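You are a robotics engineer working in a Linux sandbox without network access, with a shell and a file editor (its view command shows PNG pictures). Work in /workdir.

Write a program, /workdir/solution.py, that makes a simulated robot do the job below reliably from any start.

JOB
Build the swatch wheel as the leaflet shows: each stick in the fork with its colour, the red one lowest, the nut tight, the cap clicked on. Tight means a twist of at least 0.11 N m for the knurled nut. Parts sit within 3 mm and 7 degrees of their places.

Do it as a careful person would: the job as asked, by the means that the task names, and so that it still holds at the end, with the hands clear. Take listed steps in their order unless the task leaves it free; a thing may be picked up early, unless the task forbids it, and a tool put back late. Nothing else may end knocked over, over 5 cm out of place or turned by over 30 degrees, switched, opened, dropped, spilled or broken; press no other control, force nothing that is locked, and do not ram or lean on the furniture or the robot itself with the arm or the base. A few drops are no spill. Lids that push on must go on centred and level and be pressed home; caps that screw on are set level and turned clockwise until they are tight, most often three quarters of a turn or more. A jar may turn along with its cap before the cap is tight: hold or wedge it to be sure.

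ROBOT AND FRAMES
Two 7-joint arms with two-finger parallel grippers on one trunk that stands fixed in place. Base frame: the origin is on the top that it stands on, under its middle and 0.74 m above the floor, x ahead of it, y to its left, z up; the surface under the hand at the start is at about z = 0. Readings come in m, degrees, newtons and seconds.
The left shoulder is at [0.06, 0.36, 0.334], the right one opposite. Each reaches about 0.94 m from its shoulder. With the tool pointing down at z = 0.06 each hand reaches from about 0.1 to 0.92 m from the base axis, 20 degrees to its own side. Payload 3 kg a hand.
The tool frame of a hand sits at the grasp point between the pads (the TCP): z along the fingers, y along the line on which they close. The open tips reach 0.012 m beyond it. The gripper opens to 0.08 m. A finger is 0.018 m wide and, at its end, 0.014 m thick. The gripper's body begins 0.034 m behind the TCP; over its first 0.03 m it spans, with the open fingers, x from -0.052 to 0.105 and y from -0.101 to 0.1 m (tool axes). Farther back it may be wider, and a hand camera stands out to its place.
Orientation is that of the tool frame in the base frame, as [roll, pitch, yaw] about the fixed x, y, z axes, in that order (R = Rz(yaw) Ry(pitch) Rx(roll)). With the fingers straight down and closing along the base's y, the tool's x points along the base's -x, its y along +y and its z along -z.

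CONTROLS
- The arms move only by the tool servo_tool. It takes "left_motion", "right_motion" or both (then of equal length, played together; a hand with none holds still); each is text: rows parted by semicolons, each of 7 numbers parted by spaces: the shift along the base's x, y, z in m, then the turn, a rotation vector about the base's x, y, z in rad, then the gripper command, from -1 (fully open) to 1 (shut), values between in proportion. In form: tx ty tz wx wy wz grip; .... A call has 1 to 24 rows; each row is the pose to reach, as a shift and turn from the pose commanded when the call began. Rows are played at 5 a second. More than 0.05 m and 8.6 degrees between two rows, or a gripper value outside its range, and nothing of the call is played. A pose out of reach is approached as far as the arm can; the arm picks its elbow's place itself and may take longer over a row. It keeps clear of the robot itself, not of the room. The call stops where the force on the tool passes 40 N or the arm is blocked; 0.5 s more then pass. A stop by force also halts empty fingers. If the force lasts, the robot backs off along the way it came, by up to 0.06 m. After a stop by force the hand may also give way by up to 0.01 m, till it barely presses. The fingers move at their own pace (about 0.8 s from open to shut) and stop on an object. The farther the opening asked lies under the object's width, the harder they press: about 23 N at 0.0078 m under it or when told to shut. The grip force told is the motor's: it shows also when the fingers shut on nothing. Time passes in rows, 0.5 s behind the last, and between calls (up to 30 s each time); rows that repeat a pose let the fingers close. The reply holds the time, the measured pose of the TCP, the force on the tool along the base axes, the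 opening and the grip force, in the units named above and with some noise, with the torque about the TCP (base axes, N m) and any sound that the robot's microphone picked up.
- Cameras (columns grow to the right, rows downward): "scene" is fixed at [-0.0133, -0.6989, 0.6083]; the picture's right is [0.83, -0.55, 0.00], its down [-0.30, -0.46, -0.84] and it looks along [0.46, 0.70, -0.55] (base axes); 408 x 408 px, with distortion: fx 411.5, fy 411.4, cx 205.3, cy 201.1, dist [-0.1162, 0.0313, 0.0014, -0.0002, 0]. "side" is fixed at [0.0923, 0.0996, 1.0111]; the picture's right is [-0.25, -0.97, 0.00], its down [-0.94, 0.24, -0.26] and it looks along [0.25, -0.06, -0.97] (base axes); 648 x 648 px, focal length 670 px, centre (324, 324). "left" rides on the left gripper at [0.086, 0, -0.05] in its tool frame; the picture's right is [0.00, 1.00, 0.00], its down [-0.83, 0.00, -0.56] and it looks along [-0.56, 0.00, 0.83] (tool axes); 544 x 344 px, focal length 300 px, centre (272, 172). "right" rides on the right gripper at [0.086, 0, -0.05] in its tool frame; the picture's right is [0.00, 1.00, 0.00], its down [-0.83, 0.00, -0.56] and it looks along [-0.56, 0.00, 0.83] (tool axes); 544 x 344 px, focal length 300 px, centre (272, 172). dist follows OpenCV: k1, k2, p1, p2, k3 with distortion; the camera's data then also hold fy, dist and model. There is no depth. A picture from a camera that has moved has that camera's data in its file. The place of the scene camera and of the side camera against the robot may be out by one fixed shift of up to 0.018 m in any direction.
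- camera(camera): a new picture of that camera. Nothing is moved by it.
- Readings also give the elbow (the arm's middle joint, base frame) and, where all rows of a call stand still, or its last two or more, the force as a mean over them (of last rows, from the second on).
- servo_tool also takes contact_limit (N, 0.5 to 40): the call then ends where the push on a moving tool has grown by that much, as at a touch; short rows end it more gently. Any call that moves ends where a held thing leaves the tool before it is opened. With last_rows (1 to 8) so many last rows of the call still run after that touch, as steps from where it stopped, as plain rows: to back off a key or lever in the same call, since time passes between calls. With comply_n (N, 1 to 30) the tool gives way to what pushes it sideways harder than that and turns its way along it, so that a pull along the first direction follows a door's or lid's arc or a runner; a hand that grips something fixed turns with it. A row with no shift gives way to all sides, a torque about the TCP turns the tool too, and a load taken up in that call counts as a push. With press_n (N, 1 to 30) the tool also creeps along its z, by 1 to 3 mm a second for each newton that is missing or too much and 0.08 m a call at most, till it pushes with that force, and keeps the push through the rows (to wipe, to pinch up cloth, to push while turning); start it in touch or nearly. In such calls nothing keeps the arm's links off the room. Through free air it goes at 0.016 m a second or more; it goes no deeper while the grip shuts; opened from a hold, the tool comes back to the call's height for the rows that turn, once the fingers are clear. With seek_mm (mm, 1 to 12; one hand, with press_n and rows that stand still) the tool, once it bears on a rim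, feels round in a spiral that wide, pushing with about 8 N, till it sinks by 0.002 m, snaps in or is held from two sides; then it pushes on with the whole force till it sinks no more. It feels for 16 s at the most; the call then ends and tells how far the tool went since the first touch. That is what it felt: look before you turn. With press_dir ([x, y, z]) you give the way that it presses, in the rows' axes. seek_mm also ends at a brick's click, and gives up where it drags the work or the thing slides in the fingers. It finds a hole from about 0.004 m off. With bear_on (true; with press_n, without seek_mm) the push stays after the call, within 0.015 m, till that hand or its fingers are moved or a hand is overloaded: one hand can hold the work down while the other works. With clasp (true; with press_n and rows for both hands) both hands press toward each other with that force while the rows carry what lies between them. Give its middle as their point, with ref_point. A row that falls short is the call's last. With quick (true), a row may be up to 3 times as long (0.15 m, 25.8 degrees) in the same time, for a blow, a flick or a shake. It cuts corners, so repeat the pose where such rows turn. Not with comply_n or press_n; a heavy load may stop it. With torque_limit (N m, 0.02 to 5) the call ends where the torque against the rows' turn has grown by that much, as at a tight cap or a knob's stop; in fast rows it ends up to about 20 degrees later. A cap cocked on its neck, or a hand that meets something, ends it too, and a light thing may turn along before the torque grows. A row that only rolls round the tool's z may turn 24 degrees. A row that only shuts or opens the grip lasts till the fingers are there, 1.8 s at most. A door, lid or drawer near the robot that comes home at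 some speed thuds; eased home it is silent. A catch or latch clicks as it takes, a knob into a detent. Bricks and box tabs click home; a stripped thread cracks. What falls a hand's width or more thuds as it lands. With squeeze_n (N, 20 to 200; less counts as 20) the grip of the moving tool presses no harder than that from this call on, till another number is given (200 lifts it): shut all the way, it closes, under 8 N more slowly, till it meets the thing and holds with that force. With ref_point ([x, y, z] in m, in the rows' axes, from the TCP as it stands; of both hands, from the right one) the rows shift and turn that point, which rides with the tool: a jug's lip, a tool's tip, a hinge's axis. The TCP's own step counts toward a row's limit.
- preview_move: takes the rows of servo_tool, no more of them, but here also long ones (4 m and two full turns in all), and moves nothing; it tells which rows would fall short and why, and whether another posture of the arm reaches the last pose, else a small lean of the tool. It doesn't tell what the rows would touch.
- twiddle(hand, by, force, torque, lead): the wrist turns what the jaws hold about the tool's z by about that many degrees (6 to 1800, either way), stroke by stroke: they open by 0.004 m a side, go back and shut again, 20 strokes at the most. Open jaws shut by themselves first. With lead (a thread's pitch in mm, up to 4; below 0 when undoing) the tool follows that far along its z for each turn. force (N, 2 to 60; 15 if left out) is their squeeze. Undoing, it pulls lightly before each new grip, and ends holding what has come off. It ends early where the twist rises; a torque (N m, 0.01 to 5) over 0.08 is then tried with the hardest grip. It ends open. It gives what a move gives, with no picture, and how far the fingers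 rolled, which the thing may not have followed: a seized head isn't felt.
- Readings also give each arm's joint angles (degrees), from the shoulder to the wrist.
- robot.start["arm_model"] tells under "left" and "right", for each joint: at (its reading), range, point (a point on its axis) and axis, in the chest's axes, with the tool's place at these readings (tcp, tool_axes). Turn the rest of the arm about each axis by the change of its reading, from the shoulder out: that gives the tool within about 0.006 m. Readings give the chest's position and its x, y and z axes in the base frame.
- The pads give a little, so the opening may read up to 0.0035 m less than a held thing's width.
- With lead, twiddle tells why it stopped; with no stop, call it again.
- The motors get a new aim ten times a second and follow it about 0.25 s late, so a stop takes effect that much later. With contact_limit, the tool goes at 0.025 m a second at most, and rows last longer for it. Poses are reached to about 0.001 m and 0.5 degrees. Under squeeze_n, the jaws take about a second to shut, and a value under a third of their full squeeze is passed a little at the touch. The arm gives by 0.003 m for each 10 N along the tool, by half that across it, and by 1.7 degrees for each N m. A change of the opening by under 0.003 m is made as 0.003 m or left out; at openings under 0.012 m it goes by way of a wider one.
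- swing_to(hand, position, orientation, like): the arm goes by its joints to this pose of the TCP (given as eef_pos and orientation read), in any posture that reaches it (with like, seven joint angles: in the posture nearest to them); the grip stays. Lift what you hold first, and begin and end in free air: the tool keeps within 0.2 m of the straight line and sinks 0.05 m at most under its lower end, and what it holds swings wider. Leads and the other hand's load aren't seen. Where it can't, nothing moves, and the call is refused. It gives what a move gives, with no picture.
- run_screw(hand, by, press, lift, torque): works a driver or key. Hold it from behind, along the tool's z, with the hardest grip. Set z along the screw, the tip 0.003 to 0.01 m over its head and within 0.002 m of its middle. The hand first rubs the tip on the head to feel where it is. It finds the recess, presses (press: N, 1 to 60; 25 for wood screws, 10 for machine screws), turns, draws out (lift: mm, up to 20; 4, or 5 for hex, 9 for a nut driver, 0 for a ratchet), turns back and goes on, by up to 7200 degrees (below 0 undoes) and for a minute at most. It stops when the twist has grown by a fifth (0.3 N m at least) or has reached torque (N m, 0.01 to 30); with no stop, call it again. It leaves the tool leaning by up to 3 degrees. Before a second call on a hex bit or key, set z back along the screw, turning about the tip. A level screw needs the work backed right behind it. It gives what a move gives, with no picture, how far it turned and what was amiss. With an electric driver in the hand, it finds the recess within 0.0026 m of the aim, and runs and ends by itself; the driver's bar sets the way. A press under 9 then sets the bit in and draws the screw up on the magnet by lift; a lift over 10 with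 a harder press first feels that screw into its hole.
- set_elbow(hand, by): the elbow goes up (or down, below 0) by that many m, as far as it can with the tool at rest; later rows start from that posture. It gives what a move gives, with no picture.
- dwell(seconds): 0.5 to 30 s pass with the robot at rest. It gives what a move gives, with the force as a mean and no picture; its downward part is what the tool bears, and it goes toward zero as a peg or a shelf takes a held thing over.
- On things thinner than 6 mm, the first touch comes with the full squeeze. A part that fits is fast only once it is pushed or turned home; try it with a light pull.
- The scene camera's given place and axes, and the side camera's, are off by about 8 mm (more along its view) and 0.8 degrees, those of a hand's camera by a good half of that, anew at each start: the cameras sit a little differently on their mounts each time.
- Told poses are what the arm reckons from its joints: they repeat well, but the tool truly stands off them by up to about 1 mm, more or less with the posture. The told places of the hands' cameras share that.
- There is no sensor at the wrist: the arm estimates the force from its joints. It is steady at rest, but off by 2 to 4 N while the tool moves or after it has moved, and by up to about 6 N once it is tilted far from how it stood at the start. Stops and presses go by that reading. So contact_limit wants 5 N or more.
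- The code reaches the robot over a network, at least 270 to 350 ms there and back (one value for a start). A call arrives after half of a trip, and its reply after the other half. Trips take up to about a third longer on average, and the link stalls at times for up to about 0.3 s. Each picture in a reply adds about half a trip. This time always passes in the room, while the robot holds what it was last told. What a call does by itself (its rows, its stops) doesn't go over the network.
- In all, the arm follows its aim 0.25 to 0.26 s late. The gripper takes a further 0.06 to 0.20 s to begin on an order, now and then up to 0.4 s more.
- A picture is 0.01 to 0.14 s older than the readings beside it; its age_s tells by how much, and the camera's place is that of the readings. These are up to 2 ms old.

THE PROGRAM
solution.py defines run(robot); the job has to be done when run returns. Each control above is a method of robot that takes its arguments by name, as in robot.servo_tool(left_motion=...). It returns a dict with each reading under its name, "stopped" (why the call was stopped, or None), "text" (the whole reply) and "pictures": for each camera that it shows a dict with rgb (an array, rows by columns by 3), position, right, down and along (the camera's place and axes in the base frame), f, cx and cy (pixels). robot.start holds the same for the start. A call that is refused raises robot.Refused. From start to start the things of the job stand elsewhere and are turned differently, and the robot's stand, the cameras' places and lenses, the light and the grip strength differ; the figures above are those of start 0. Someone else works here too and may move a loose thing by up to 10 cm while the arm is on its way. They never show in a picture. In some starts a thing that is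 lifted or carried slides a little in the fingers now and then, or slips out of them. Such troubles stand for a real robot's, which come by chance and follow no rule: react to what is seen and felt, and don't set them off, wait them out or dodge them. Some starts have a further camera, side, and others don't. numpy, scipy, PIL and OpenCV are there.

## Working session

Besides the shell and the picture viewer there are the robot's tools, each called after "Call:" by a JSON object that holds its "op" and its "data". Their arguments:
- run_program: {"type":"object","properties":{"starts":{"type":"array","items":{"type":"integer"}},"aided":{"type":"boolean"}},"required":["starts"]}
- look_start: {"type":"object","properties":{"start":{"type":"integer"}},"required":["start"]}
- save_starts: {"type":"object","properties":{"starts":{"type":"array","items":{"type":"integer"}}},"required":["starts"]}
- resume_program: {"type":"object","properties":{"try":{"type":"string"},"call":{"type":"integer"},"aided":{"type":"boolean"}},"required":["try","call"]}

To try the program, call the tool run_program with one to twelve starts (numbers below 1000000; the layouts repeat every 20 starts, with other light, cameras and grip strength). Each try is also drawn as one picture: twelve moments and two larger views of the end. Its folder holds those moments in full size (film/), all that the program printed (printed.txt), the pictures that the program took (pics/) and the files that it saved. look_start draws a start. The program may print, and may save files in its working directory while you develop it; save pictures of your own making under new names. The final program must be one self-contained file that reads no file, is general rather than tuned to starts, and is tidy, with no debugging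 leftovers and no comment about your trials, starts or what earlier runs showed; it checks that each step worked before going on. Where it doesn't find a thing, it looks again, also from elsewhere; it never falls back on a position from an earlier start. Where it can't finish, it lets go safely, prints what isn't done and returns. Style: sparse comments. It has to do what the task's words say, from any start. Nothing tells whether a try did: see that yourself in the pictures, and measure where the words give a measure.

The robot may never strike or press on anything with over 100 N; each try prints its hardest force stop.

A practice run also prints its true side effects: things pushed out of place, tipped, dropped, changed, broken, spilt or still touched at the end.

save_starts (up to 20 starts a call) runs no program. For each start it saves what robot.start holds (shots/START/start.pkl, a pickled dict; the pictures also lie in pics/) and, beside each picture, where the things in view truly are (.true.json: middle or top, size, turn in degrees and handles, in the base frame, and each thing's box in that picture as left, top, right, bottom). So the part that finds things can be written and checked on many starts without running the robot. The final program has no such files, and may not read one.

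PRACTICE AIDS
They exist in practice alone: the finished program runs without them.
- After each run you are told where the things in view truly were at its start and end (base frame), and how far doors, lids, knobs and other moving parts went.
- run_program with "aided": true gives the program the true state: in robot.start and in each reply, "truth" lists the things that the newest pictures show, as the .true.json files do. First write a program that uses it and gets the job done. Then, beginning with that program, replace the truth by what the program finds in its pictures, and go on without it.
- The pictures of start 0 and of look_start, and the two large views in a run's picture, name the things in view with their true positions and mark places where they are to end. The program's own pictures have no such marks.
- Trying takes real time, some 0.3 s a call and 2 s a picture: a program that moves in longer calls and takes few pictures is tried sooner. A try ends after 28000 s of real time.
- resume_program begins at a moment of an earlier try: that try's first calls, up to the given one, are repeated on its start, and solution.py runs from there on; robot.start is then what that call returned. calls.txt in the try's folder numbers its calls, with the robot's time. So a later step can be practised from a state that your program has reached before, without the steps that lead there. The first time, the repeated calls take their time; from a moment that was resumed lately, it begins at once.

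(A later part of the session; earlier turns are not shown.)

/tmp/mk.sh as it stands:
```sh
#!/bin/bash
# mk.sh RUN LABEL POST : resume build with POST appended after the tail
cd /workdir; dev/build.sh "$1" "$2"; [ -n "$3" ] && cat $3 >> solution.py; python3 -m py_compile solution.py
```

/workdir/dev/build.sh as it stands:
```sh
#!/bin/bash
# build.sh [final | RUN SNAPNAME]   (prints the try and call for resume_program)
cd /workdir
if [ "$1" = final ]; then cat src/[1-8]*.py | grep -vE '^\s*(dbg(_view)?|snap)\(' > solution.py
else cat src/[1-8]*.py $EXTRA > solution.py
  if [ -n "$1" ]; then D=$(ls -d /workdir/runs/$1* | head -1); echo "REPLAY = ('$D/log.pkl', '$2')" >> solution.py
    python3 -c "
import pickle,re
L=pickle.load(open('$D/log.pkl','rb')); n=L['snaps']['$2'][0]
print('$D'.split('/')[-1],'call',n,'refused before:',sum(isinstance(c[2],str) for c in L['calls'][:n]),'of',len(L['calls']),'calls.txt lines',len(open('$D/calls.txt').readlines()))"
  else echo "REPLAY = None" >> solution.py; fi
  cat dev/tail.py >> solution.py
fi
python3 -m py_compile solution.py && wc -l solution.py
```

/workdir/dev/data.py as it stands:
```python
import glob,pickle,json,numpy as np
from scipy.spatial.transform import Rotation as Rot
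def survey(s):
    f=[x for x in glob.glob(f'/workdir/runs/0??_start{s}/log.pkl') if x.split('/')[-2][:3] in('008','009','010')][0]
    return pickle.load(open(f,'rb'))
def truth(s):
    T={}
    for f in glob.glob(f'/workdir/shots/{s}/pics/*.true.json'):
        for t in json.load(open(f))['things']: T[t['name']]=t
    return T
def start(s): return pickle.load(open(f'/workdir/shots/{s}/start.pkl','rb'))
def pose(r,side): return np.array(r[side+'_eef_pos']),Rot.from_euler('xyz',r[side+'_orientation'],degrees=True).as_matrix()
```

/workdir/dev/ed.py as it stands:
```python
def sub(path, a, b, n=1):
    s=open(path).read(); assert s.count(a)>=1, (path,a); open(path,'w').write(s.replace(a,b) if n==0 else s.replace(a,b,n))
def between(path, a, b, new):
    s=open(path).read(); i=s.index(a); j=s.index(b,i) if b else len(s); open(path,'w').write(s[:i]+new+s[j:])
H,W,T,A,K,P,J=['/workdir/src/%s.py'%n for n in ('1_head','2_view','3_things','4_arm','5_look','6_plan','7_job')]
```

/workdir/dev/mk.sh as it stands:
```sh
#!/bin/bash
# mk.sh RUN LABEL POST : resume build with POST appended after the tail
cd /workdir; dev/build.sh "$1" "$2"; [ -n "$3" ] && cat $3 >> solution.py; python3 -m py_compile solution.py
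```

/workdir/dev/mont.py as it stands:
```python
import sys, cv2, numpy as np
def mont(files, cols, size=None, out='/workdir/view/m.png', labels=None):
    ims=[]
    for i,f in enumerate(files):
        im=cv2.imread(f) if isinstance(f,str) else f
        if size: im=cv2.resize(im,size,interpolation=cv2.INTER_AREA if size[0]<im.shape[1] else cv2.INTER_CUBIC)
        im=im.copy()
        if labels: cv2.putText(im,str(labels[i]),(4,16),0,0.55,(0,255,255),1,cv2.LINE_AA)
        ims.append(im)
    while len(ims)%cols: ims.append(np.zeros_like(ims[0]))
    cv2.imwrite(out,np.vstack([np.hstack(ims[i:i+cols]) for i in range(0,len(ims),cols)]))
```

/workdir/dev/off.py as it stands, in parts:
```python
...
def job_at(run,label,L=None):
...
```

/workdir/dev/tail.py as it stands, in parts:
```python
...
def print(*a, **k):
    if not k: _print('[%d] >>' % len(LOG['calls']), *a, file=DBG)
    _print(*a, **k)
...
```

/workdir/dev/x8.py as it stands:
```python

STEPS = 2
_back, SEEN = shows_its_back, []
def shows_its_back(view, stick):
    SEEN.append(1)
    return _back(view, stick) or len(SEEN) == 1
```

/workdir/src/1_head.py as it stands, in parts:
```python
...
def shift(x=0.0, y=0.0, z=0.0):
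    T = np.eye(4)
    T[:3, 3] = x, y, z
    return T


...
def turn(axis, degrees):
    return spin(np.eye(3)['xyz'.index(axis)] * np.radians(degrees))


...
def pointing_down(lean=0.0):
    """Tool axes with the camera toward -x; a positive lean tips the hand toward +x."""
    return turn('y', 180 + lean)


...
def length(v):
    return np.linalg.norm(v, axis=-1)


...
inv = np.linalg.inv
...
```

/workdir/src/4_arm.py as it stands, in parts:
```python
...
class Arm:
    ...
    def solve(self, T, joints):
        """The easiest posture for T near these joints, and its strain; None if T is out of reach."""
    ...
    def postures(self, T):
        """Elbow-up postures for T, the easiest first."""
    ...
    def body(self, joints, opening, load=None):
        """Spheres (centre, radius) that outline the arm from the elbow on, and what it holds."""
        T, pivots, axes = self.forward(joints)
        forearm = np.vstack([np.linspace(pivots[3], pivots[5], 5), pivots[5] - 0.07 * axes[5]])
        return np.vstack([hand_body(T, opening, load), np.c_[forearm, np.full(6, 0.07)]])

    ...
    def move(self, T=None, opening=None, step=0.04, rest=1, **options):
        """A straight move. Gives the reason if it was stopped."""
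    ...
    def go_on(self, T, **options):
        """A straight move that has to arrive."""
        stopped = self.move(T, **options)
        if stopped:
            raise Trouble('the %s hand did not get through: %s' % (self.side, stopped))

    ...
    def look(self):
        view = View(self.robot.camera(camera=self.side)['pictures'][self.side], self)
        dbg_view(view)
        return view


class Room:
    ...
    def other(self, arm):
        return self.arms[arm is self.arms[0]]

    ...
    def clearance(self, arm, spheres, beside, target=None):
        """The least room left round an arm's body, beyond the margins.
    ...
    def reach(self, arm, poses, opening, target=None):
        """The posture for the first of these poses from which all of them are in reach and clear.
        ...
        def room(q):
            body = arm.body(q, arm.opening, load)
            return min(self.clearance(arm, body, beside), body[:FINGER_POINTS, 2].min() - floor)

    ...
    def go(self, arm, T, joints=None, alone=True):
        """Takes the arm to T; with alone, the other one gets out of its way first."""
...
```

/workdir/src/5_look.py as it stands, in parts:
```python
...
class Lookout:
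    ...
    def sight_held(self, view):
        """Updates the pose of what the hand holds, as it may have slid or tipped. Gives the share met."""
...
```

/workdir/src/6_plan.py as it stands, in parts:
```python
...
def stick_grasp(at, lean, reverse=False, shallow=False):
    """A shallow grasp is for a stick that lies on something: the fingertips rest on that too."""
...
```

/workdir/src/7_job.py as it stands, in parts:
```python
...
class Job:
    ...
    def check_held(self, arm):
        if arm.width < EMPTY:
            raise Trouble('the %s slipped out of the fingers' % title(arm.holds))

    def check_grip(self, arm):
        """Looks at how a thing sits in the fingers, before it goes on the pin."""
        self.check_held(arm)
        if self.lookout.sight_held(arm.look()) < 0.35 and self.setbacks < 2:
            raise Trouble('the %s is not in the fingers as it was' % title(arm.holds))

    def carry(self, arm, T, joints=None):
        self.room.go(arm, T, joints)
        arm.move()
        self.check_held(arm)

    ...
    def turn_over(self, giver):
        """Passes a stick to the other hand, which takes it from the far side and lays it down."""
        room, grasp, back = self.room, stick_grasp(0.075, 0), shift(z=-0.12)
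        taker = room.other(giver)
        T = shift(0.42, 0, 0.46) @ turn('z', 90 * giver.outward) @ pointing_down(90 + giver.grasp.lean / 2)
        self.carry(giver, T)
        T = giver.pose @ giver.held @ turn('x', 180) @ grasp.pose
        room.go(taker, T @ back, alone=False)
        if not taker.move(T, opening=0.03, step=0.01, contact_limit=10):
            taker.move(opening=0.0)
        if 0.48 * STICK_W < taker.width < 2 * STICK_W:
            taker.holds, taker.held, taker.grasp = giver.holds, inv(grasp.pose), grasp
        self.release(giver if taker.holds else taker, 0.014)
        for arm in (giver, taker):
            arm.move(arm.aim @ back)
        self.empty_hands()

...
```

```bash
cd /workdir; cat src/1_head*; cat src/5_look*
```

```text
"""Builds the swatch wheel: collar, thirteen sticks, washer, nut and cap."""
import itertools
from collections import Counter, namedtuple
from functools import partial

import cv2
import numpy as np
from scipy.optimize import least_squares, linear_sum_assignment
from scipy.spatial.transform import Rotation

# Lengths are in m and angles in degrees. Poses are 4 x 4 matrices in the robot's base frame.
COLOURS = {
    'red': (.82, .20, .21), 'orange': (1.05, .58, .26), 'yellow': (1.01, .91, .27),
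    'green': (.37, .77, .55), 'teal': (.19, .57, .61), 'blue': (.28, .46, .90),
    'purple': (.60, .39, .87), 'pink': (1.0, .61, .79), 'white': (1.0, 1.04, 1.06),
    'beige': (.89, .78, .61), 'brown': (.46, .32, .26), 'grey': (.46, .49, .54),
    'black': (.19, .19, .20)}
ORDER = list(COLOURS)
PARTS = ['collar'] + ORDER + ['washer', 'nut', 'cap']
TABLE_TINT = np.array([0.84, 1.02, 1.17])

PLATE_TOP, PLATE_R, DOT_CIRCLE, DOT_R = 0.0122, 0.0901, 0.078, 0.0088
PIN_TOP, FORK_R, FORK_STEP = 0.0793, 0.065, 360 / 13
STICK_T, STICK_W, RING_R, HOLE_R, TIP_END = 0.002, 0.0111, 0.007, 0.00315, 0.119
STICK_MIDDLE = (0.055, 0, 0)
TABLE_LEVEL, RACK_LEVEL, FIRST_LEVEL, RAILS = 0.001, 0.017, 0.025, (0.014, 0.075)
PROFILES = {  # (radius, z) from the bottom up
    'collar': [(0.009, 0.0005), (0.009, 0.012)], 'washer': [(0.013, 0.0004), (0.013, 0.008)],
    'nut': [(0.0125, 0.0038), (0.0125, 0.012)], 'cap': [(0.0077, 0.0002), (0.0077, 0.0147), (0.004, 0.02)]}
RADIUS = {kind: profile[0][0] for kind, profile in PROFILES.items()}
HEIGHT = {kind: profile[-1][1] for kind, profile in PROFILES.items()}
HOME_LEVEL = {'collar': 0.012, 'washer': 0.0495, 'nut': 0.059, 'cap': 0.0723}
LET_GO_LEVEL = {'collar': 0.034, 'washer': 0.0505, 'nut': 0.0629, 'cap': 0.0723}
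DOWN_LEVEL = {'collar': 0.015, 'washer': 0.056, 'nut': 0.0655, 'cap': 0.0757}  # any higher, it is stuck on the pin
PITCH, STROKE = 0.0008, 140
TIGHT = 0.17  # N m: what the job asks, and a margin for the arm's own error
LEAFLET_W, LEAFLET_DEPTH, LEAFLET_H = 0.43, 0.14, 0.28
FINGER_TIP, EMPTY = 0.012, 0.0004


def shift(x=0.0, y=0.0, z=0.0):
    T = np.eye(4)
    T[:3, 3] = x, y, z
    return T


def spin(vector):
    T = np.eye(4)
    T[:3, :3] = cv2.Rodrigues(np.asarray(vector, float))[0]
    return T


def turn(axis, degrees):
    return spin(np.eye(3)['xyz'.index(axis)] * np.radians(degrees))


def placed(point, yaw=0.0):
    return shift(*point) @ turn('z', yaw)


def pointing_down(lean=0.0):
    """Tool axes with the camera toward -x; a positive lean tips the hand toward +x."""
    return turn('y', 180 + lean)


def nudged(T, step):
    return T @ shift(*step[:3]) @ spin(step[3:6])


def rotvec(T):
    return Rotation.from_matrix(T[:3, :3]).as_rotvec()


def yaw_of(T):
    return np.degrees(np.arctan2(T[1, 0], T[0, 0]))


def apply(T, points):
    return np.asarray(points, float) @ T[:3, :3].T + T[:3, 3]


def length(v):
    return np.linalg.norm(v, axis=-1)


def apart(A, B):
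    return float(length(A[:2, 3] - B[:2, 3]))


def wrap(degrees):
    return (degrees + 180) % 360 - 180


def grid(*axes):
    return np.array(list(itertools.product(*axes)), float)


def title(name):
    return name + ' stick' if name in COLOURS else name


inv = np.linalg.inv


class Trouble(Exception):
    """A step did not work out; it may be tried again."""


VANTAGES = [(0.33, 0.33, 30), (0.30, 0.05, 30), (0.22, 0.22, 40), (0.42, 0.36, 22), (0.25, 0.42, 36), (0.42, 0.1, 22)]
CALIBRATION_VIEWS = [(0, 29, 0.36, 0), (0, 29, 0.2, 0.04), (-20, 0, 0.18, 0), (-90, 10, 0.19, 0), (-170, 0, 0.18, 0),
                     (-190, 20, 0.22, -0.04), (-190, 20, 0.38, 0.08)]
STRAY_STANCES = grid(np.linspace(-0.015, 0.05, 5), (0, -60, 60))


class Lookout:
    """Finds things with the hands' cameras and notes their places in the room."""

    def __init__(self, room):
        self.room, self.arms = room, room.arms
        self.doubted = set()  # what has to be looked at again before its pose is used

    def view_from(self, arm, eye, yaw, lean):
        """A list with the view from there, or an empty one if the arm cannot get there."""
        T = turn('z', yaw) @ pointing_down(lean)
        try:
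            self.room.go(arm, shift(*(eye - apply(T, arm.mount[:3, 3]))) @ T)
        except Trouble:
            dbg('view left out')
            return []
        arm.move(opening=None if arm.holds else 0.08)
        return [arm.look()]

    def overviews(self, vantages=VANTAGES):
        for (x, y, lean), arm in itertools.product(vantages, self.arms):
            yield from self.view_from(arm, np.array([x, y * arm.outward, 0.5]), 0, lean)

    def views_of(self, point, height, count, best_lean=28):
        """Views of a point from several sides, from about this height."""
        options, sides = [], []
        for arm, yaw, lean in itertools.product(self.arms, range(0, 360, 45), (28, 10, 45)):
            T = turn('z', yaw) @ pointing_down(lean)
            axis = (T @ arm.mount)[:3, 2]
            eye = point + axis * (height - point[2]) / axis[2]
            found = self.room.reach(arm, [shift(*(eye - apply(T, arm.mount[:3, 3]))) @ T], 0.08)
            if found and found[1] < 3 and not self.hidden(point, eye):
                options.append((found[1] + abs(lean - best_lean) / 30 + 0.3 * (arm is not self.room.last), arm, eye, yaw, lean))
        for cost, arm, eye, yaw, lean in sorted(options, key=lambda o: o[0]):
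            if len(sides) < count and (cost < 2 or not sides) and all(abs(wrap(yaw - side)) > 60 for side in sides):
                for view in self.view_from(arm, eye, yaw, lean):
                    sides.append(yaw)
                    yield view

    def hidden(self, point, eye):
        return self.room.leaflet is not None and self.room.leaflet_gap(np.linspace(point, eye, 60)).min() < 0.008

    def survey(self):
        room = self.room
        for arm in self.arms:
            if arm.aim[2, 3] < 0.39:
                arm.move(shift(-0.03, 0, 0.39 - arm.aim[2, 3]) @ arm.aim)
        views, more = [], self.overviews()
        for view in more:
            if not any(v.arm is view.arm for v in views):
                cast = np.median(view.rgb.reshape(-1, 3), 0) / TABLE_TINT
                view.arm.gains = (cast.mean() / cast).astype(np.float32)
            views.append(view)
            bases = [b for b in map(find_base, views[::-1]) if b is not None] if len(views) >= 4 else []
            if bases:
                break
        else:
            raise Trouble('the base is nowhere to be seen')
        room.base = placed((*bases[0][:2, 3], 0), yaw_of(bases[0]))
        room.leaflet = find_leaflet(views, room.base)
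        for arm in self.arms[::-1]:
            self.calibrate(arm, views)
        room.leaflet = find_leaflet(views, room.base)
        dbg('leaflet', room.leaflet[:3, 3], yaw_of(room.leaflet))
        self.take_stock(views, more)

    def take_stock(self, views, more):
        """Finds the sticks and the parts in these views, with more of them while any is missing."""
        def add(new):
            sightings.extend((length(v.eye - T[:3, 3]), T, colour) for v in new for T, colour, _ in find_sticks(v))
            return self.name_sticks(sightings)

        sightings = []
        far = add(views)
        self.name_parts(views)
        while len(self.room.loose) < len(PARTS):
            view = next(more, None)
            if view is None:
                break
            views.append(view)
            far = add([view])
            self.name_parts(views)
        for _ in range(3):
            if len(far):
                far = add(self.views_of(far[length(far - far[0]) < 0.21].mean(0), 0.28, 1))
        dbg('found', len(far), *['%s %s' % (c, (T[:3, 3] * 1e3).round()) for c, T in self.room.loose.items()])

    def calibrate(self, arm, far_views):
        """Works out where the camera truly sits on the hand, from views of the base."""
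        told = arm.mount

        def misses(x):
            rows = [x[:3] / 0.01, x[3:6] / 0.015, x[8:9] / 0.0002]
            for tool, base in seen:
                error = inv(placed(x[6:9], x[9])) @ tool @ nudged(told, x) @ base
                far = length(base[:3, 3]) ** 2
                rows += [error[:3, 3] / (0.0003 + far * np.array([0.003, 0.003, 0.008])),
                         rotvec(error) / (0.015, 0.015, 0.003)]
            return np.concatenate(rows)

        def close_views():
            for yaw, lean, height, aside in CALIBRATION_VIEWS:
                behind = height * np.tan(np.radians(29 - lean))
                eye = apply(placed(self.room.base[:3, 3], yaw * arm.outward), (-behind, aside * arm.outward, height))
                yield from self.view_from(arm, eye, yaw * arm.outward, lean)

        for _ in range(3):
            seen, arm.mount = [], told
            for view in itertools.chain([v for v in far_views if v.arm is arm], close_views()):
                base = find_base(view)
                if base is None and seen:
                    base, share = find_base_near(view, self.room.base, loose=True)
                    base = base if share > 0.7 else None
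                if base is not None:
                    seen.append((view.tool, inv(view.camera) @ base))
                    fit = least_squares(misses, np.r_[np.zeros(6), self.room.base[:3, 3], yaw_of(self.room.base)],
                                        loss='soft_l1', x_scale=[0.001] * 9 + [0.1])
                    arm.mount, self.room.base = nudged(told, fit.x), placed((*fit.x[6:8], 0), fit.x[9])
            if len(seen) >= 5:
                dbg('calibration', arm.side, fit.x[:9] * 1e3, '\n', fit.fun[7:].reshape(-1, 6))
                if abs(fit.fun[7:]).max() < 8:
                    arm.finger_margin = 6
                    return
            far_views = []
            self.seek_base()
        raise Trouble('the %s camera could not be calibrated' % arm.side)

    def seek_base(self):
        room = self.room
        for view in self.overviews(VANTAGES[1:] + VANTAGES[:1]):
            base = find_base(view)
            if base is None and room.stack:
                base, share = find_base_near(view, room.base, room.seats, reach=0.105)
                base = base if share > 0.7 else None
            if base is not None:
                room.base = placed((*base[:2, 3], 0), yaw_of(base))
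                self.doubted.discard('base')
                return
        raise Trouble('the base is nowhere to be seen')

    def name_sticks(self, sightings):
        """Gives each stick in the racks the colour that fits it best. Tells which were seen from afar only."""
        room, groups = self.room, []
        for distance, stick, colour in sorted(sightings, key=lambda s: s[0]):
            same = [group for group in groups if length(apply(group[1], STICK_MIDDLE) - apply(stick, STICK_MIDDLE)) < 0.014]
            if same:
                np.minimum(same[0][2], colour_gaps(colour), out=same[0][2])
            elif not self.behind_leaflet(stick[:3, 3]):
                groups.append((distance, stick, np.minimum(colour_gaps(colour), 0.6)))
        groups = [group for group in groups
                  if any(0.02 < apart(group[1], T) < 0.07 and group[1][:3, 0] @ T[:3, 0] > 0.99 for _, T, _ in groups)]
        room.racks = [stick for _, stick, _ in groups]
        room.loose = {name: T for name, T in room.loose.items() if name in PROFILES}
        gaps = np.reshape([group[2] for group in groups], (-1, len(ORDER)))
        room.loose.update({ORDER[j]: room.racks[i] for i, j in zip(*linear_sum_assignment(gaps)) if gaps[i, j] < 0.45})
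        return np.array([apply(stick, STICK_MIDDLE) for distance, stick, _ in groups if distance > 0.36])

    def behind_leaflet(self, point):
        if self.room.leaflet is None:
            return False
        x, y, _ = apply(inv(self.room.leaflet), point)
        return x > -0.005 and abs(y) < LEAFLET_W / 2 + 0.005

    def on_bare_top(self, view, point):
        room, line = self.room, np.linspace(point, view.eye, 120)
        low = line - (0, 0, 0.006)
        gap = np.min([room.wheel_gap(line), room.sticks_gap(low, room.loose_sticks()) - 0.002, room.racks_gap(low)])
        return (gap > 0.003 and not self.hidden(point, view.eye) and length(point[:2]) > 0.05 and
                -0.05 < point[0] < 0.72 and all(length(point[:2] - a.shoulder[:2]) > 0.095 for a in self.arms))

    def name_parts(self, views, kinds=tuple(PROFILES)):
        found = [f for view in views for f in find_parts(view, partial(self.on_bare_top, view))]
        others = [middle_of(kind, T) for kind, T in self.room.loose.items() if kind in PROFILES and kind not in kinds]
        for kind in kinds:
            same = [(share, T) for share, T, k in found
                    if k == kind and share > 0.45 and all(length(middle_of(kind, T) - P) > 0.014 for P in others)]
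            votes = [sum(s ** 2 for s, U in same if length(middle_of(kind, T) - middle_of(kind, U)) < 0.01) + share
                     for share, T in same]
            if same:
                self.note(kind, same[int(np.argmax(votes))][1])

    def note(self, name, T):
        self.room.loose[name] = T
        self.doubted.discard(name)
        if name == 'cap' or (name in PROFILES and not is_upright(T)):
            self.doubted.add(name)

    def spot_stick(self, colour, view):
        """Looks for a stick among those of a picture that are not accounted for, and then at it from near by."""
        def is_new(point):
            known = room.placed_sticks() + room.loose_sticks()
            return not self.hidden(point[0], view.eye) and not any(behind_stick(point, view.eye, T, 0.005) for T in known)

        room, k = self.room, ORDER.index(colour)
        found = [f for f in find_sticks(view, STRAY_STANCES, is_new, 0.6) if colour_gaps(f[1])[k] < 0.45]
        for guess, _, _ in sorted(found, key=lambda f: colour_gaps(f[1])[k] - f[2])[:2]:
            views = [view] + list(self.views_of(middle_of(colour, guess), 0.22, 2, 10))
            T, share = locate_stick(views, guess)
            gaps = [colour_gaps(tint) for tint in (tip_colour(v, T) for v in views) if tint is not None]
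            dbg('spot', colour, T[:3, 3] * 1e3, T[:3, 0], T[:3, 2], share, np.array([(g[k], g[room.stack:].min()) for g in gaps]).ravel())
            if len(views) > 1 and share > 0.55 and any(g[k] < min(0.35, g[room.stack:].min() + 0.03) for g in gaps):
                room.loose[colour] = T
                return

    def spot_part(self, kind, views):
        """Looks for a part that has come to lie on the wheel or on a rack, and then at it from near by."""
        def is_new(view, point):
            below = view.at_level(point, 0.0)
            tips = [T @ shift(0.093) for T in room.placed_sticks() + room.loose_sticks()]
            return not self.hidden(below, view.eye) and not any(behind_stick(below[None], view.eye, T) for T in tips)

        room = self.room
        fits = [settle_part([view] + [v for v in views if v is not view], kind, guess)
                for view in views for guess in find_stray_parts(view, kind, is_new)]
        dbg('strays', *[(round(s, 2), (T[:3, 3] * 1e3).round()) for T, s in sorted(fits, key=lambda f: -f[1])[:5]])
        guess, share = max(fits, key=lambda f: f[1], default=(None, 0))
        near = list(self.views_of(middle_of(kind, guess), 0.17, 3, 10)) if share > 0.5 else []
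        if len(near) > 1:
            T, share = settle_part(near, kind, guess)
            dbg('spot', kind, middle_of(kind, T) * 1e3, T[:3, 2], share)
            if share > 0.5:
                self.note(kind, T)

    def search(self, name, point=None):
        """Looks for a thing round a point, then all over."""
        self.room.loose.pop(name, None)
        for views in ([] if point is None else self.views_of(point, 0.3, 3), self.overviews()):
            seen = []
            for view in views:
                seen.append(view)
                if name in COLOURS:
                    self.spot_stick(name, view)
                else:
                    self.name_parts([view], [name])
                if name in self.room.loose:
                    break
            if name in PROFILES and name not in self.room.loose:
                self.spot_part(name, seen)
            if name in self.room.loose:
                dbg('search found', name, self.room.loose[name][:3, 3] * 1e3)
                return
        raise Trouble('the %s is nowhere to be seen' % title(name))

    def examine(self, kind):
        """Settles how a part rests, from close views of several sides."""
        views = list(self.views_of(middle_of(kind, self.room.loose[kind]), 0.14, 3))
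        self.name_parts(views, [kind])
        point, level = middle_of(kind, self.room.loose[kind]), footing(kind, self.room.loose[kind])[2, 3]
        stances = stances_of(kind, point, level * (level > 0.003))
        guesses = [T for view in views for _, T in locate_part(view, kind, stances)]
        fits = [[locate_part(view, kind, [T])[0] for view in views] for T in guesses]
        best = max(fits, key=lambda each: sum(q + upright_bonus(kind, T) for q, T in each), default=[(0, None)])
        quality, T = max(best, key=lambda f: f[0])
        dbg('examine', kind, T is None or (T[:3, 3] * 1e3, T[:3, 2]), np.array([np.mean([q for q, _ in f]) for f in fits]))
        if quality < 0.35:
            raise Trouble('the %s is not where it was' % kind)
        self.room.loose[kind] = T
        self.doubted.discard(kind)

    def sight_base(self, view, sticks=()):
        """The base as this picture shows it, behind the placed sticks and these."""
        room = self.room
        sticks = room.seats + [inv(room.base) @ T for T in sticks]
        spread, yaw = (0.003, 0.003, 0.001, 0.03, 0.03, 0.12), yaw_of(room.base)
        base, share = fit_outline([view], partial(base_outline, sticks=sticks), room.base, spread, (5, 3, 2, 1.5))
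        if share < 0.75:
            moved, moved_share = find_base_near(view, room.base, sticks)
            dbg('base moved?', share, moved_share)
            if moved_share > share + 0.12:
                base, share, yaw = moved, moved_share, yaw_of(moved)
        dbg('base', base[:3, 3] * 1e3, np.degrees(rotvec(inv(room.base) @ base)), share)
        if share < 0.5:
            self.doubted.add('base')
            raise Trouble('the base is not where it was')
        room.base = placed((*base[:2, 3], 0), yaw)
        return base

    def sight(self, view, name, reach):
        """Checks that a loose thing is within reach of where it was, and refines its pose."""
        guess = self.room.loose[name]
        if name in COLOURS:
            T, share = fit_outline([view], stick_outline, guess, (0.003, 0.003, 0.0005, 0.2, 0.2, 2), (8, 5, 3, 2, 1.5))
            dbg('stick', name, (inv(guess) @ T)[:3, 3] * 1e3, share, tip_colour(view, T))
        else:
            share, T = locate_part(view, name, [guess], reach)[0]
            dbg('part', name, T[:3, 3] * 1e3, (T - guess)[:3, 3] * 1e3, share)
        if share < (0.45 if name in COLOURS else 0.35):
            raise Trouble('the %s is not where it was' % title(name))
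        self.room.loose[name] = T

    def check_colour(self, view, colour):
        room, tint = self.room, tip_colour(view, self.room.loose[colour])
        if tint is not None and is_flat(room.loose[colour]):
            gaps = dict(zip(ORDER[room.stack:], colour_gaps(tint)[room.stack:]))
            seen = min(gaps, key=gaps.get)
            if gaps[colour] > gaps[seen] + 0.1:
                room.loose[seen] = room.loose.pop(colour)
                raise Trouble('the stick that was taken for %s is %s' % (colour, seen))

    def height_on_pin(self, kind, view):
        height, share = part_on_pin(view, kind, self.sight_base(view))
        dbg('on pin', kind, height * 1e3, share)
        return height if share > 0.45 else None

    def ring_is_down(self, view, doubt):
        """Whether the held stick's ring has come down with the hand, rather than being held up by the pin."""
        stick, pivot = view.tool @ view.arm.held, inv(view.arm.held)[0, 3]
        changes = grid(np.r_[-2:4, 10:30], np.arange(-3, 4) * 0.001)
        poses = [stick @ shift(pivot) @ turn('y', angle) @ shift(slide - pivot) for angle, slide in changes]
        outline = ring_outline(view.eye_in(stick))
        scores = outline_scores(view, outline[length(outline[:, :2]) > 0.004], poses)
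        dbg('tipped', changes[scores.argmax()] * (1, 1e3), scores[changes[:, 0] < 4].max(), scores[changes[:, 0] > 4].max())
        return scores[changes[:, 0] < 4].max() > scores.max() - doubt

    def sight_held(self, view):
        """Updates the pose of what the hand holds, as it may have slid or tipped. Gives the share met."""
        arm = view.arm
        name, guess = arm.holds, view.tool @ arm.held
        if name in COLOURS:
            outline_from, pads = ring_outline, apply(arm.held, (inv(arm.held)[0, 3], 0, 0))
            firm, free = (0.0003, 0.001, 0.0002, 0.5, 0.3, 1), (0.003, 0.001, 0.002, 1, 3, 1)
            slides = grid(np.arange(-20, 21) * 0.001, (-0.002, 0, 0.002), np.arange(-24, 25, 1.5))
        else:
            outline_from, pads = partial(part_outline, name), middle_of(name, arm.held)
            firm, free = (0.0003, 0.0005, 0.0002, 0.1, 0.2, 0.01), (0.002, 0.0005, 0.002, 0.3, 5, 0.01)
            slides = grid(np.arange(-14, 15) * 0.0006, np.arange(-3, 8) * 0.001, np.arange(-24, 25, 6))
        outline = outline_from(view.eye_in(guess))
        outline = outline[view.colours(apply(guess, outline[:, :3]))[1]]
        poses = [view.tool @ shift(*(pads + (x, 0, z))) @ turn('y', a) @ shift(*-pads) @ arm.held for x, z, a in slides]
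        scores = outline_scores(view, outline, poses) - 0.05 * length(slides / (0.02, 0.008, 24))
        kept, kept_share = fit_outline([view], outline_from, guess, firm)
        moved, moved_share = fit_outline([view], outline_from, poses[scores.argmax()], free)
        pixels = abs(view.project(apply(moved, outline[:, :3])) - view.project(apply(guess, outline[:, :3])))[:, 1].mean()
        slid = moved_share > max(0.55, kept_share + (-0.05 if pixels > 2.5 else 0.18))
        dbg('held', name, *[v for U, s in ((kept, kept_share), (moved, moved_share)) for v in ((inv(guess) @ U)[:3, 3] * 1e3, np.degrees(rotvec(inv(guess) @ U)), s)], pixels, 'SLID' * int(slid))
        T, share = (moved, moved_share) if slid else (kept, kept_share)
        if share > 0.35:
            arm.held = inv(view.tool) @ T
        return share
```

```bash
cd /workdir/dev; cp -r ../src src_v6pre; cat > t51.py <<'E'
from off import *
job=job_at('042_start112','red'); room=job.room
print(room.arms[0].limits)
for giver in room.arms:
  for lean in (0,10,20,30,36):
    g=stick_grasp(.04,lean); held=inv(g.pose)
    T = shift(0.42, 0, 0.46) @ turn('z', 90 * giver.outward) @ pointing_down(90 + lean / 2)
    U=T@held@turn('x',180)@stick_grasp(.075,0).pose; back=shift(z=-.12)
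    print(giver.side,lean,'T',T[:3,2].round(2),T[:3,0].round(2),'U',U[:3,2].round(2),U[:3,0].round(2),U[:3,3].round(3))
    for arm,X in((giver,T),(room.other(giver),U)):
        print('   ',[(q.round(),round(c,1)) for q,c in arm.postures(X)][:2])
E
python3 t51.py
```

```text
[[-164.  164.]
 [ -99.   99.]
 [-164.  164.]
 [   6.  174.]
 [-164.  164.]
 [ -33.  179.]
 [-209.  119.]]
left 0 T [-0. -1. -0.] [-0. -0.  1.] U [-0.  1. -0.] [-0.  0.  1.] [ 0.42 -0.02  0.42]
    [(array([ 35., -21.,  -7., 145., 105.,  65.,  52.]), 1.8), (array([118., -78., -67., 151.,  30.,  -1.,  85.]), 1.9)]
    [(array([ 31., -19.,  -6., 148., 105.,  69.,  48.]), 1.8)]
left 10 T [-0.   -1.    0.09] [0.   0.09 1.  ] U [-0.    1.    0.09] [-0.   -0.09  1.  ] [ 0.42 -0.01  0.42]
    [(array([ 34., -20.,  -6., 146., 110.,  70.,  49.]), 1.9), (array([ 128.,  -75.,  -88.,  128., -127.,  -19., -130.]), 6.0)]
    [(array([ -54.,   77.,   87.,  131., -123.,  -21., -139.]), 6.1), (array([ 126.,  -79.,  -91.,  130., -131.,  -20., -131.]), 6.5)]
left 20 T [-0.   -0.98  0.17] [0.   0.17 0.98] U [-0.    0.98  0.17] [-0.   -0.17  0.98] [ 0.42 -0.01  0.43]
    [(array([ 33., -18.,  -6., 147., 114.,  75.,  45.]), 2.0), (array([ -52.,   80.,   89.,  132., -114.,  -20., -149.]), 5.6)]
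    [(array([ -53.,   84.,   86.,  133., -118.,  -20., -150.]), 5.7), (array([ 127.,  -85.,  -94.,  132., -122.,  -20., -146.]), 6.2)]
left 30 T [-0.   -0.97  0.26] [0.   0.26 0.97] U [-0.    0.97  0.26] [-0.   -0.26  0.97] [ 0.42 -0.01  0.43]
    [(array([ 32., -16.,  -6., 148., 118.,  80.,  42.]), 2.2), (array([ -50.,   86.,   88.,  135., -105.,  -21., -163.]), 5.5)]
    [(array([ -51.,   87.,   83.,  135., -108.,  -23., -165.]), 6.0), (array([ 129.,  -87.,  -97.,  135., -109.,  -22., -164.]), 6.9)]
left 36 T [-0.   -0.95  0.31] [0.   0.31 0.95] U [-0.    0.95  0.31] [-0.   -0.31  0.95] [ 0.42 -0.    0.43]
    [(array([ 31., -15.,  -6., 148., 120.,  84.,  41.]), 2.2), (array([ -49.,   87.,   87.,  136., -100.,  -23., -170.]), 6.0)]
    [(array([ -50.,   89.,   82.,  136., -103.,  -25., -171.]), 6.8), (array([ 130.,  -89.,  -98.,  136., -104.,  -24., -170.]), 7.9)]
right 0 T [-0.  1. -0.] [-0.  0.  1.] U [ 0. -1. -0.] [ 0. -0.  1.] [0.42 0.02 0.42]
    [(array([ 35., -21.,  -7., 145., 105.,  65.,  52.]), 1.8), (array([118., -78., -67., 151.,  30.,  -1.,  85.]), 1.9)]
    [(array([ 31., -19.,  -6., 148., 105.,  69.,  48.]), 1.8)]
right 10 T [-0.    1.    0.09] [ 0.   -0.09  1.  ] U [ 0.   -1.    0.09] [-0.    0.09  1.  ] [0.42 0.01 0.42]
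    [(array([ 128.,  -75.,  -88.,  128., -127.,  -19., -130.]), 6.0), (array([ -53.,   73.,   91.,  130., -120.,  -21., -137.]), 6.2)]
    [(array([ 30., -17.,  -5., 149., 110.,  74.,  45.]), 1.9), (array([ -54.,   77.,   87.,  131., -123.,  -21., -139.]), 6.1)]
right 20 T [-0.    0.98  0.17] [ 0.   -0.17  0.98] U [ 0.   -0.98  0.17] [-0.    0.17  0.98] [0.42 0.01 0.43]
    [(array([ -52.,   80.,   89.,  132., -114.,  -20., -149.]), 5.6), (array([ 129.,  -82.,  -90.,  131., -119.,  -18., -144.]), 5.7)]
    [(array([ 29., -15.,  -5., 149., 114.,  79.,  41.]), 2.0), (array([ -53.,   84.,   86.,  133., -118.,  -20., -150.]), 5.7)]
right 30 T [-0.    0.97  0.26] [ 0.   -0.26  0.97] U [ 0.   -0.97  0.26] [-0.    0.26  0.97] [0.42 0.01 0.43]
    [(array([ -50.,   86.,   88.,  135., -105.,  -21., -163.]), 5.5), (array([ 130.,  -86.,  -92.,  134., -106.,  -20., -162.]), 5.8)]
    [(array([ 29., -13.,  -5., 149., 117.,  84.,  39.]), 2.2), (array([ -51.,   87.,   83.,  135., -108.,  -23., -165.]), 6.0)]
right 36 T [-0.    0.95  0.31] [ 0.   -0.31  0.95] U [ 0.   -0.95  0.31] [-0.    0.31  0.95] [0.42 0.   0.43]
    [(array([ -50.,   87.,   87.,  136., -100.,  -23., -170.]), 6.0), (array([ 131.,  -88.,  -93.,  136., -101.,  -22., -170.]), 6.5)]
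    [(array([ 29., -11.,  -4., 150., 119.,  88.,  37.]), 2.2), (array([ -50.,   89.,   82.,  136., -104.,  -25., -171.]), 6.8)]
```

```bash
cd /workdir/dev; cat > t51.py <<'E'
from off import *
job=job_at('042_start112','red'); room=job.room
for giver in room.arms:
  for lean in (0,10,20,36):
    g=stick_grasp(.04,lean); held=inv(g.pose)
    T = shift(0.42, 0, 0.46) @ turn('z', 90 * giver.outward) @ pointing_down(90 + lean / 2)
    U=T@held@turn('x',180)@stick_grasp(.075,0).pose; back=shift(z=-.12); low=turn('y',-30)
    a=room.reach(giver,[T@low,T,T@back],.02); b=room.reach(room.other(giver),[U@back@low,U@back,U,U@back],.03)
    print(giver.side,lean,a and (a[0].round(),round(a[1],1)),b and (b[0].round(),round(b[1],1)))
    if a and b:
        tk=room.other(giver); qg=giver.solve(T,a[0])[0]; qt=tk.solve(U,tk.solve(U@back,b[0])[0])[0]
        A=giver.body(qg,0.011); B=tk.body(qt,0.03)
        d=length(A[:,None,:3]-B[None,:,:3])-A[:,None,3]-B[None,:,3]
        print('    gap',d.min().round(4), 'pre', room.clearance(tk,tk.body(b[0],0.08),A).__round__(3))
E
python3 t51.py; grep -n "def shows_its_back" -A22 ../src/3_things.py
```

```text
left 0 (array([ 47., -25., -11., 139.,  66.,  45.,  84.]), 1.8) (array([ 26., -33., -11., 149.,  62.,  62.,  75.]), 1.8)
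    gap 0.019 pre 0.074
left 10 (array([ 46., -25., -10., 140.,  74.,  46.,  78.]), 1.9) (array([ 23., -32., -10., 150.,  69.,  64.,  69.]), 1.9)
    gap 0.0201 pre 0.07
left 20 (array([ 43., -24.,  -9., 141.,  82.,  49.,  72.]), 2.0) (array([ 21., -29.,  -9., 152.,  75.,  66.,  63.]), 2.0)
    gap 0.0159 pre 0.071
left 36 (array([ 40., -23.,  -8., 142.,  92.,  54.,  63.]), 2.2) (array([ 18., -25.,  -7., 153.,  85.,  72.,  54.]), 2.2)
    gap 0.0089 pre 0.07
right 0 (array([ 47., -25., -11., 139.,  66.,  45.,  84.]), 1.8) (array([ 26., -33., -11., 149.,  62.,  62.,  75.]), 1.8)
    gap 0.019 pre 0.074
right 10 (array([ 46., -25., -10., 140.,  74.,  46.,  78.]), 1.9) (array([ 23., -32., -10., 150.,  69.,  64.,  69.]), 1.9)
    gap 0.0201 pre 0.07
right 20 (array([ 43., -24.,  -9., 141.,  82.,  49.,  72.]), 2.0) (array([ 21., -30.,  -9., 152.,  75.,  66.,  63.]), 2.0)
    gap 0.0159 pre 0.071
right 36 (array([ 40., -23.,  -8., 142.,  92.,  54.,  63.]), 2.3) (array([ 18., -25.,  -7., 153.,  85.,  72.,  54.]), 2.2)
    gap 0.0089 pre 0.07
135:def shows_its_back(view, stick):
136-    """Whether the shaft is blank where the name would be."""
137-    along, across = np.arange(0.014, 0.076, 0.0005), np.arange(-0.002, 0.0021, 0.001)
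138-    rgb, seen = view.colours(apply(stick, grid(along, across, [0.001])), 0.7)
139-    light = np.log(rgb.mean(-1) + 10).reshape(len(along), -1)
140-    marks = cv2.morphologyEx(light, cv2.MORPH_BLACKHAT, np.ones((21, 1)))
141-    dbg('lettering', np.percentile(marks, 94), seen.all())
142-    return seen.all() and np.percentile(marks, 94) < 0.035
143-
144-
145-def colour_gaps(colour):
146-    step = np.log((colour + 0.15) / (np.array(list(COLOURS.values())) + 0.15))
147-    return length(step - 0.4 * step.mean(1, keepdims=True))
148-
149-
150-def find_ridges(view):
151-    """Long white strips in the picture: a point of each, on the racks' level, and its heading."""
152-    cell = 0.0015
153-    points, rgb, seen = view.plan(RACK_LEVEL, cell)
154-    white = np.log(rgb.min(-1) + 20).astype(np.float32)
155-    white = np.where(seen, white, np.median(white[seen]))
156-    u, v = np.mgrid[-26:27, -26:27] * cell
157-    score, angle = np.zeros_like(white), np.zeros_like(white)
```

```bash
cd /workdir/dev; python3 - <<'E'
from ed import *
sub(J,"""        room, grasp, back = self.room, stick_grasp(0.075, 0), shift(z=-0.12)
        taker = room.other(giver)
        T = shift(0.42, 0, 0.46) @ turn('z', 90 * giver.outward) @ pointing_down(90 + giver.grasp.lean / 2)
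        self.carry(giver, T)
        T = giver.pose @ giver.held @ turn('x', 180) @ grasp.pose
        room.go(taker, T @ back, alone=False)
        if not taker.move(T, opening=0.03, step=0.01, contact_limit=10):
""","""        room, grasp, back, dipped = self.room, stick_grasp(0.075, 0), shift(z=-0.12), turn('y', -30)
        taker = room.other(giver)
        T = shift(0.42, 0, 0.46) @ turn('z', 90 * giver.outward) @ pointing_down(90 + giver.grasp.lean / 2)
        self.carry(giver, T @ dipped)
        giver.go_on(T)
        self.check_grip(giver)
        T = giver.pose @ giver.held @ turn('x', 180) @ grasp.pose
        room.go(taker, T @ back @ dipped, alone=False)
        taker.go_on(T @ back, opening=0.03)
        if not taker.move(T, step=0.01, contact_limit=10):
""")
E
./mk.sh 042_start112 red dev/x8.py; cat tail.py | head -80
```

```text
042_start112 call 160 refused before: 0 of 608 calls.txt lines 608
1970 solution.py


import pickle, sys, time, traceback
np.set_printoptions(precision=2, suppress=True, linewidth=200)
LOG = dict(calls=[], views=[])
import io
DBG = io.StringIO()
_print = print
def print(*a, **k):
    if not k: _print('[%d] >>' % len(LOG['calls']), *a, file=DBG)
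    _print(*a, **k)
def dbg(*a):
    print('[%d]' % len(LOG['calls']), *[round(v, 4) if isinstance(v, float) else v for v in a], file=DBG)
def dbg_view(v):
    f = sys._getframe(2)
    LOG['views'].append(dict(call=len(LOG['calls']) - 1, side=v.arm.side, tool=v.tool, width=v.width, mount=v.arm.mount, gains=v.arm.gains, tag='%s:%d' % (f.f_code.co_name, f.f_lineno)))
    dbg('view', len(LOG['views']) - 1, f.f_code.co_name)
class Recorder:
    def __init__(s, robot, start):
        s.robot, s.Refused, s.start = robot, robot.Refused, start
        LOG['start'] = start
    def __getattr__(s, name):
        def call(**kw):
            try: r = getattr(s.robot, name)(**kw)
            except s.Refused as e: r = str(e)
            LOG['calls'].append((name, kw, r))
            if isinstance(r, str): raise s.Refused(r)
            return r
        return call
class _P(pickle.Pickler):
    def persistent_id(s, o):
        if isinstance(o, Recorder): return 'robot'
        if isinstance(o, type) and o.__name__ in ('Job', 'Arm', 'Room', 'View', 'Lookout', 'Planner', 'Grasp', 'Plan'): return o.__name__
    def reducer_override(s, o):
        if type(o).__name__ in ('Job', 'Arm', 'Room', 'View', 'Lookout', 'Planner'): return object.__new__, (type(o),), o.__dict__
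        return NotImplemented
def freeze(job):
    f = io.BytesIO(); _P(f).dump(job); return f.getvalue()
def thaw(data, robot):
    class U(pickle.Unpickler):
        def persistent_load(s, p): return robot if p == 'robot' else globals()[p]
    return U(io.BytesIO(data)).load()
LOG['snaps'] = {}
def snap(job, name):
    LOG['snaps'][name] = (len(LOG['calls']), len(LOG['views']), freeze(job)); dbg('==== STEP', name)
_attempt, _steps, _init = Job.attempt, Job.steps, Job.__init__
def label(step):
    w = step.title.split()
    return {'find': 'survey', 'lay': 'ready ' + w[2], 'fit': w[2], 'tighten': 'tighten', 'click': 'press', 'clear': 'end'}[w[0]]
def attempt(self, step):
    snap(self, label(step)); return _attempt(self, step)
Job.attempt = attempt
_run = run
def run(robot):
    old = pickle.load(open(REPLAY[0], 'rb')) if REPLAY else None
    rec = Recorder(robot, old['start'] if old else robot.start)
    if old:
        n, nv, data = old['snaps'][REPLAY[1]]
        LOG['calls'], LOG['views'] = old['calls'][:n], old['views'][:nv]
        def init(self, robot):
            _init(self, robot); other = thaw(data, robot)
            for a, b in list(zip(self.room.arms, other.room.arms)) + [(getattr(self, n), getattr(other, n)) for n in ('room', 'lookout', 'planner')]:
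                for k, v in a.__dict__.items(): b.__dict__.setdefault(k, v)
            self.__dict__.update(other.__dict__)
        def steps(self):
            S = list(_steps(self)); names = [label(s) for s in S]
            S = S[names.index(REPLAY[1]):]
            return [s for s in S[:globals().get('STEPS', 99)]]
        Job.__init__, Job.steps = init, steps
    try: _run(rec)
    except Exception: print(traceback.format_exc()[-600:])
    finally:
        pickle.dump(LOG, open('log.pkl', 'wb')); open('dbg.txt', 'w').write(DBG.getvalue())
        print('calls', len(LOG['calls']), 'views', len(LOG['views']), 'cpu', round(time.process_time()))
Grasp.__new__.__defaults__=(None,)
```

```bash
cd /workdir/dev; python3 - <<'E'
from ed import *
sub(J,"""        self.check_grip(giver)
""","""        self.check_held(giver)
        self.lookout.sight_held(giver.look())
""")
E
./mk.sh 042_start112 red dev/x8.py
```

```text
042_start112 call 160 refused before: 0 of 608 calls.txt lines 608
1971 solution.py
```

Call:
{"op": "resume_program", "data": {"try": "042_start112", "call": 160}}

```text
start 112: the program ran to its end; ended at 511 s after 105 calls; force stops 0; side effects: none; picture: runs/048_start112/film.png
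truly, at the start (base frame, m): hub collar middle [0.211, 0.271, 0.006], turned -145.0 degrees; red display stick middle [0.458, 0.296, 0.018], turned -2.0 degrees; orange display stick middle [0.337, -0.181, 0.018], turned -17.0 degrees; yellow display stick middle [0.461, 0.392, 0.018], turned -2.0 degrees; green display stick middle [0.455, 0.232, 0.018], turned -2.0 degrees; teal display stick middle [0.318, -0.242, 0.018], turned -17.0 degrees; blue display stick middle [0.459, 0.328, 0.018], turned -2.0 degrees; purple display stick middle [0.347, -0.15, 0.018], turned -17.0 degrees; pink display stick middle [0.3, -0.303, 0.018], turned -17.0 degrees; white display stick middle [0.456, 0.264, 0.018], turned -2.0 degrees; beige display stick middle [0.328, -0.211, 0.018], turned -17.0 degrees; brown display stick middle [0.46, 0.36, 0.018], turned -2.0 degrees; grey display stick middle [0.454, 0.2, 0.018], turned -2.0 degrees; black display stick middle [0.309, -0.272, 0.018], turned -17.0 degrees; hub washer middle [0.508, 0.067, 0.004], turned -42.0 degrees; knurled nut middle [0.495, -0.012, 0.006], turned 36.0 degrees
truly, at the end (base frame, m): hub collar middle [0.37, 0.0, 0.018], turned 113.0 degrees; red display stick middle [0.314, 0.0, 0.026], turned 180.0 degrees; orange display stick middle [0.321, 0.026, 0.028], turned 152.0 degrees; yellow display stick middle [0.461, 0.392, 0.018], turned -2.0 degrees; green display stick middle [0.455, 0.232, 0.018], turned -2.0 degrees; teal display stick middle [0.318, -0.242, 0.018], turned -17.0 degrees; blue display stick middle [0.459, 0.328, 0.018], turned -2.0 degrees; purple display stick middle [0.347, -0.15, 0.018], turned -17.0 degrees; pink display stick middle [0.3, -0.303, 0.018], turned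 -17.0 degrees; white display stick middle [0.456, 0.264, 0.018], turned -2.0 degrees; beige display stick middle [0.328, -0.211, 0.018], turned -17.0 degrees; brown display stick middle [0.46, 0.36, 0.018], turned -2.0 degrees; grey display stick middle [0.454, 0.2, 0.018], turned -2.0 degrees; black display stick middle [0.309, -0.272, 0.018], turned -17.0 degrees; hub washer middle [0.508, 0.067, 0.004], turned -42.0 degrees; knurled nut middle [0.481, -0.18, 0.006], turned 36.0 degrees
The swatch wheel is built.
calls 265 views 55 cpu 5
```

```bash
cd /workdir; grep -E "lettering|PLAN|held|>>|route|refused|STEP" runs/048*/dbg.txt | cut -c1-220
```

```text
[160] ==== STEP red
[160] PLAN red left 0.1 lean 0 [40.  0.  8.] False [  9.41  -1.78  -0.   158.63   0.02  23.23   7.29] [  53.15    6.67    0.    147.2    -0.     26.13 -126.88]
[166] lettering 0.21610695 True
[176] held red [0.49 0.27 0.17] [ 0.03 -0.01  0.  ] 0.9082 [ 0.72  0.28 -0.06] [ 0.2  -1.26  0.15] 0.925 2.1939 
[191] PLAN red right 1.5 lean 0 [40.  0. 12.] True [ 11.72   0.5   -0.   158.63   0.    20.88 -33.19] [  53.17    6.06    0.    147.18    0.     26.77 -126.82]
[194] lettering 0.01350438 True
[205] held red [-0.24 -0.26 -0.12] [ 0.01 -0.   -0.09] 0.7709 [ 0.57 -0.33 -1.36] [ 0.18 -3.02  0.14] 0.8526 1.06 
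[220] PLAN red left 1.51 lean 0 [40.  0. 12.] True [  69.3    16.58    3.68  133.95   -2.13   29.53 -195.13] [  53.15    6.03    0.    147.21   -0.     26.76 -126.88]
[223] lettering 0.2201067 True
[233] held red [-0.38  0.1  -0.06] [-0.03 -0.03  0.  ] 0.9677 [-0.34  0.1  -0.11] [ 0.01 -1.17  0.02] 0.9677 1.2376 
[235] held red [-0.05 -0.01  0.04] [-0.02  0.01  0.02] 0.9272 [-0.27  0.    0.37] [-0.03  0.65  0.02] 0.9277 0.071 
[242] ==== STEP orange
[242] PLAN orange left 0.23 lean 0 [40.  0.  8.] False [ 64.01  24.97  -0.03 117.4   -0.11  37.56  46.7 ] [  51.16    5.19    0.    149.38   -0.     25.43 -156.57]
[245] lettering 0.13819745 True
[254] held orange [-0.07 -0.03  0.05] [ 0.01 -0.02  0.24] 0.9833 [-0.35 -0.    0.49] [ 0.16 -0.14  0.13] 0.9667 0.1476 
[256] held orange [-0.03  0.03  0.05] [0.02 0.03 0.11] 0.9313 [-0.36  0.06  0.51] [ 0.14  1.33 -0.01] 0.9326 0.1937 
[263] ==== STEP end
[265] >> The swatch wheel is built.
```

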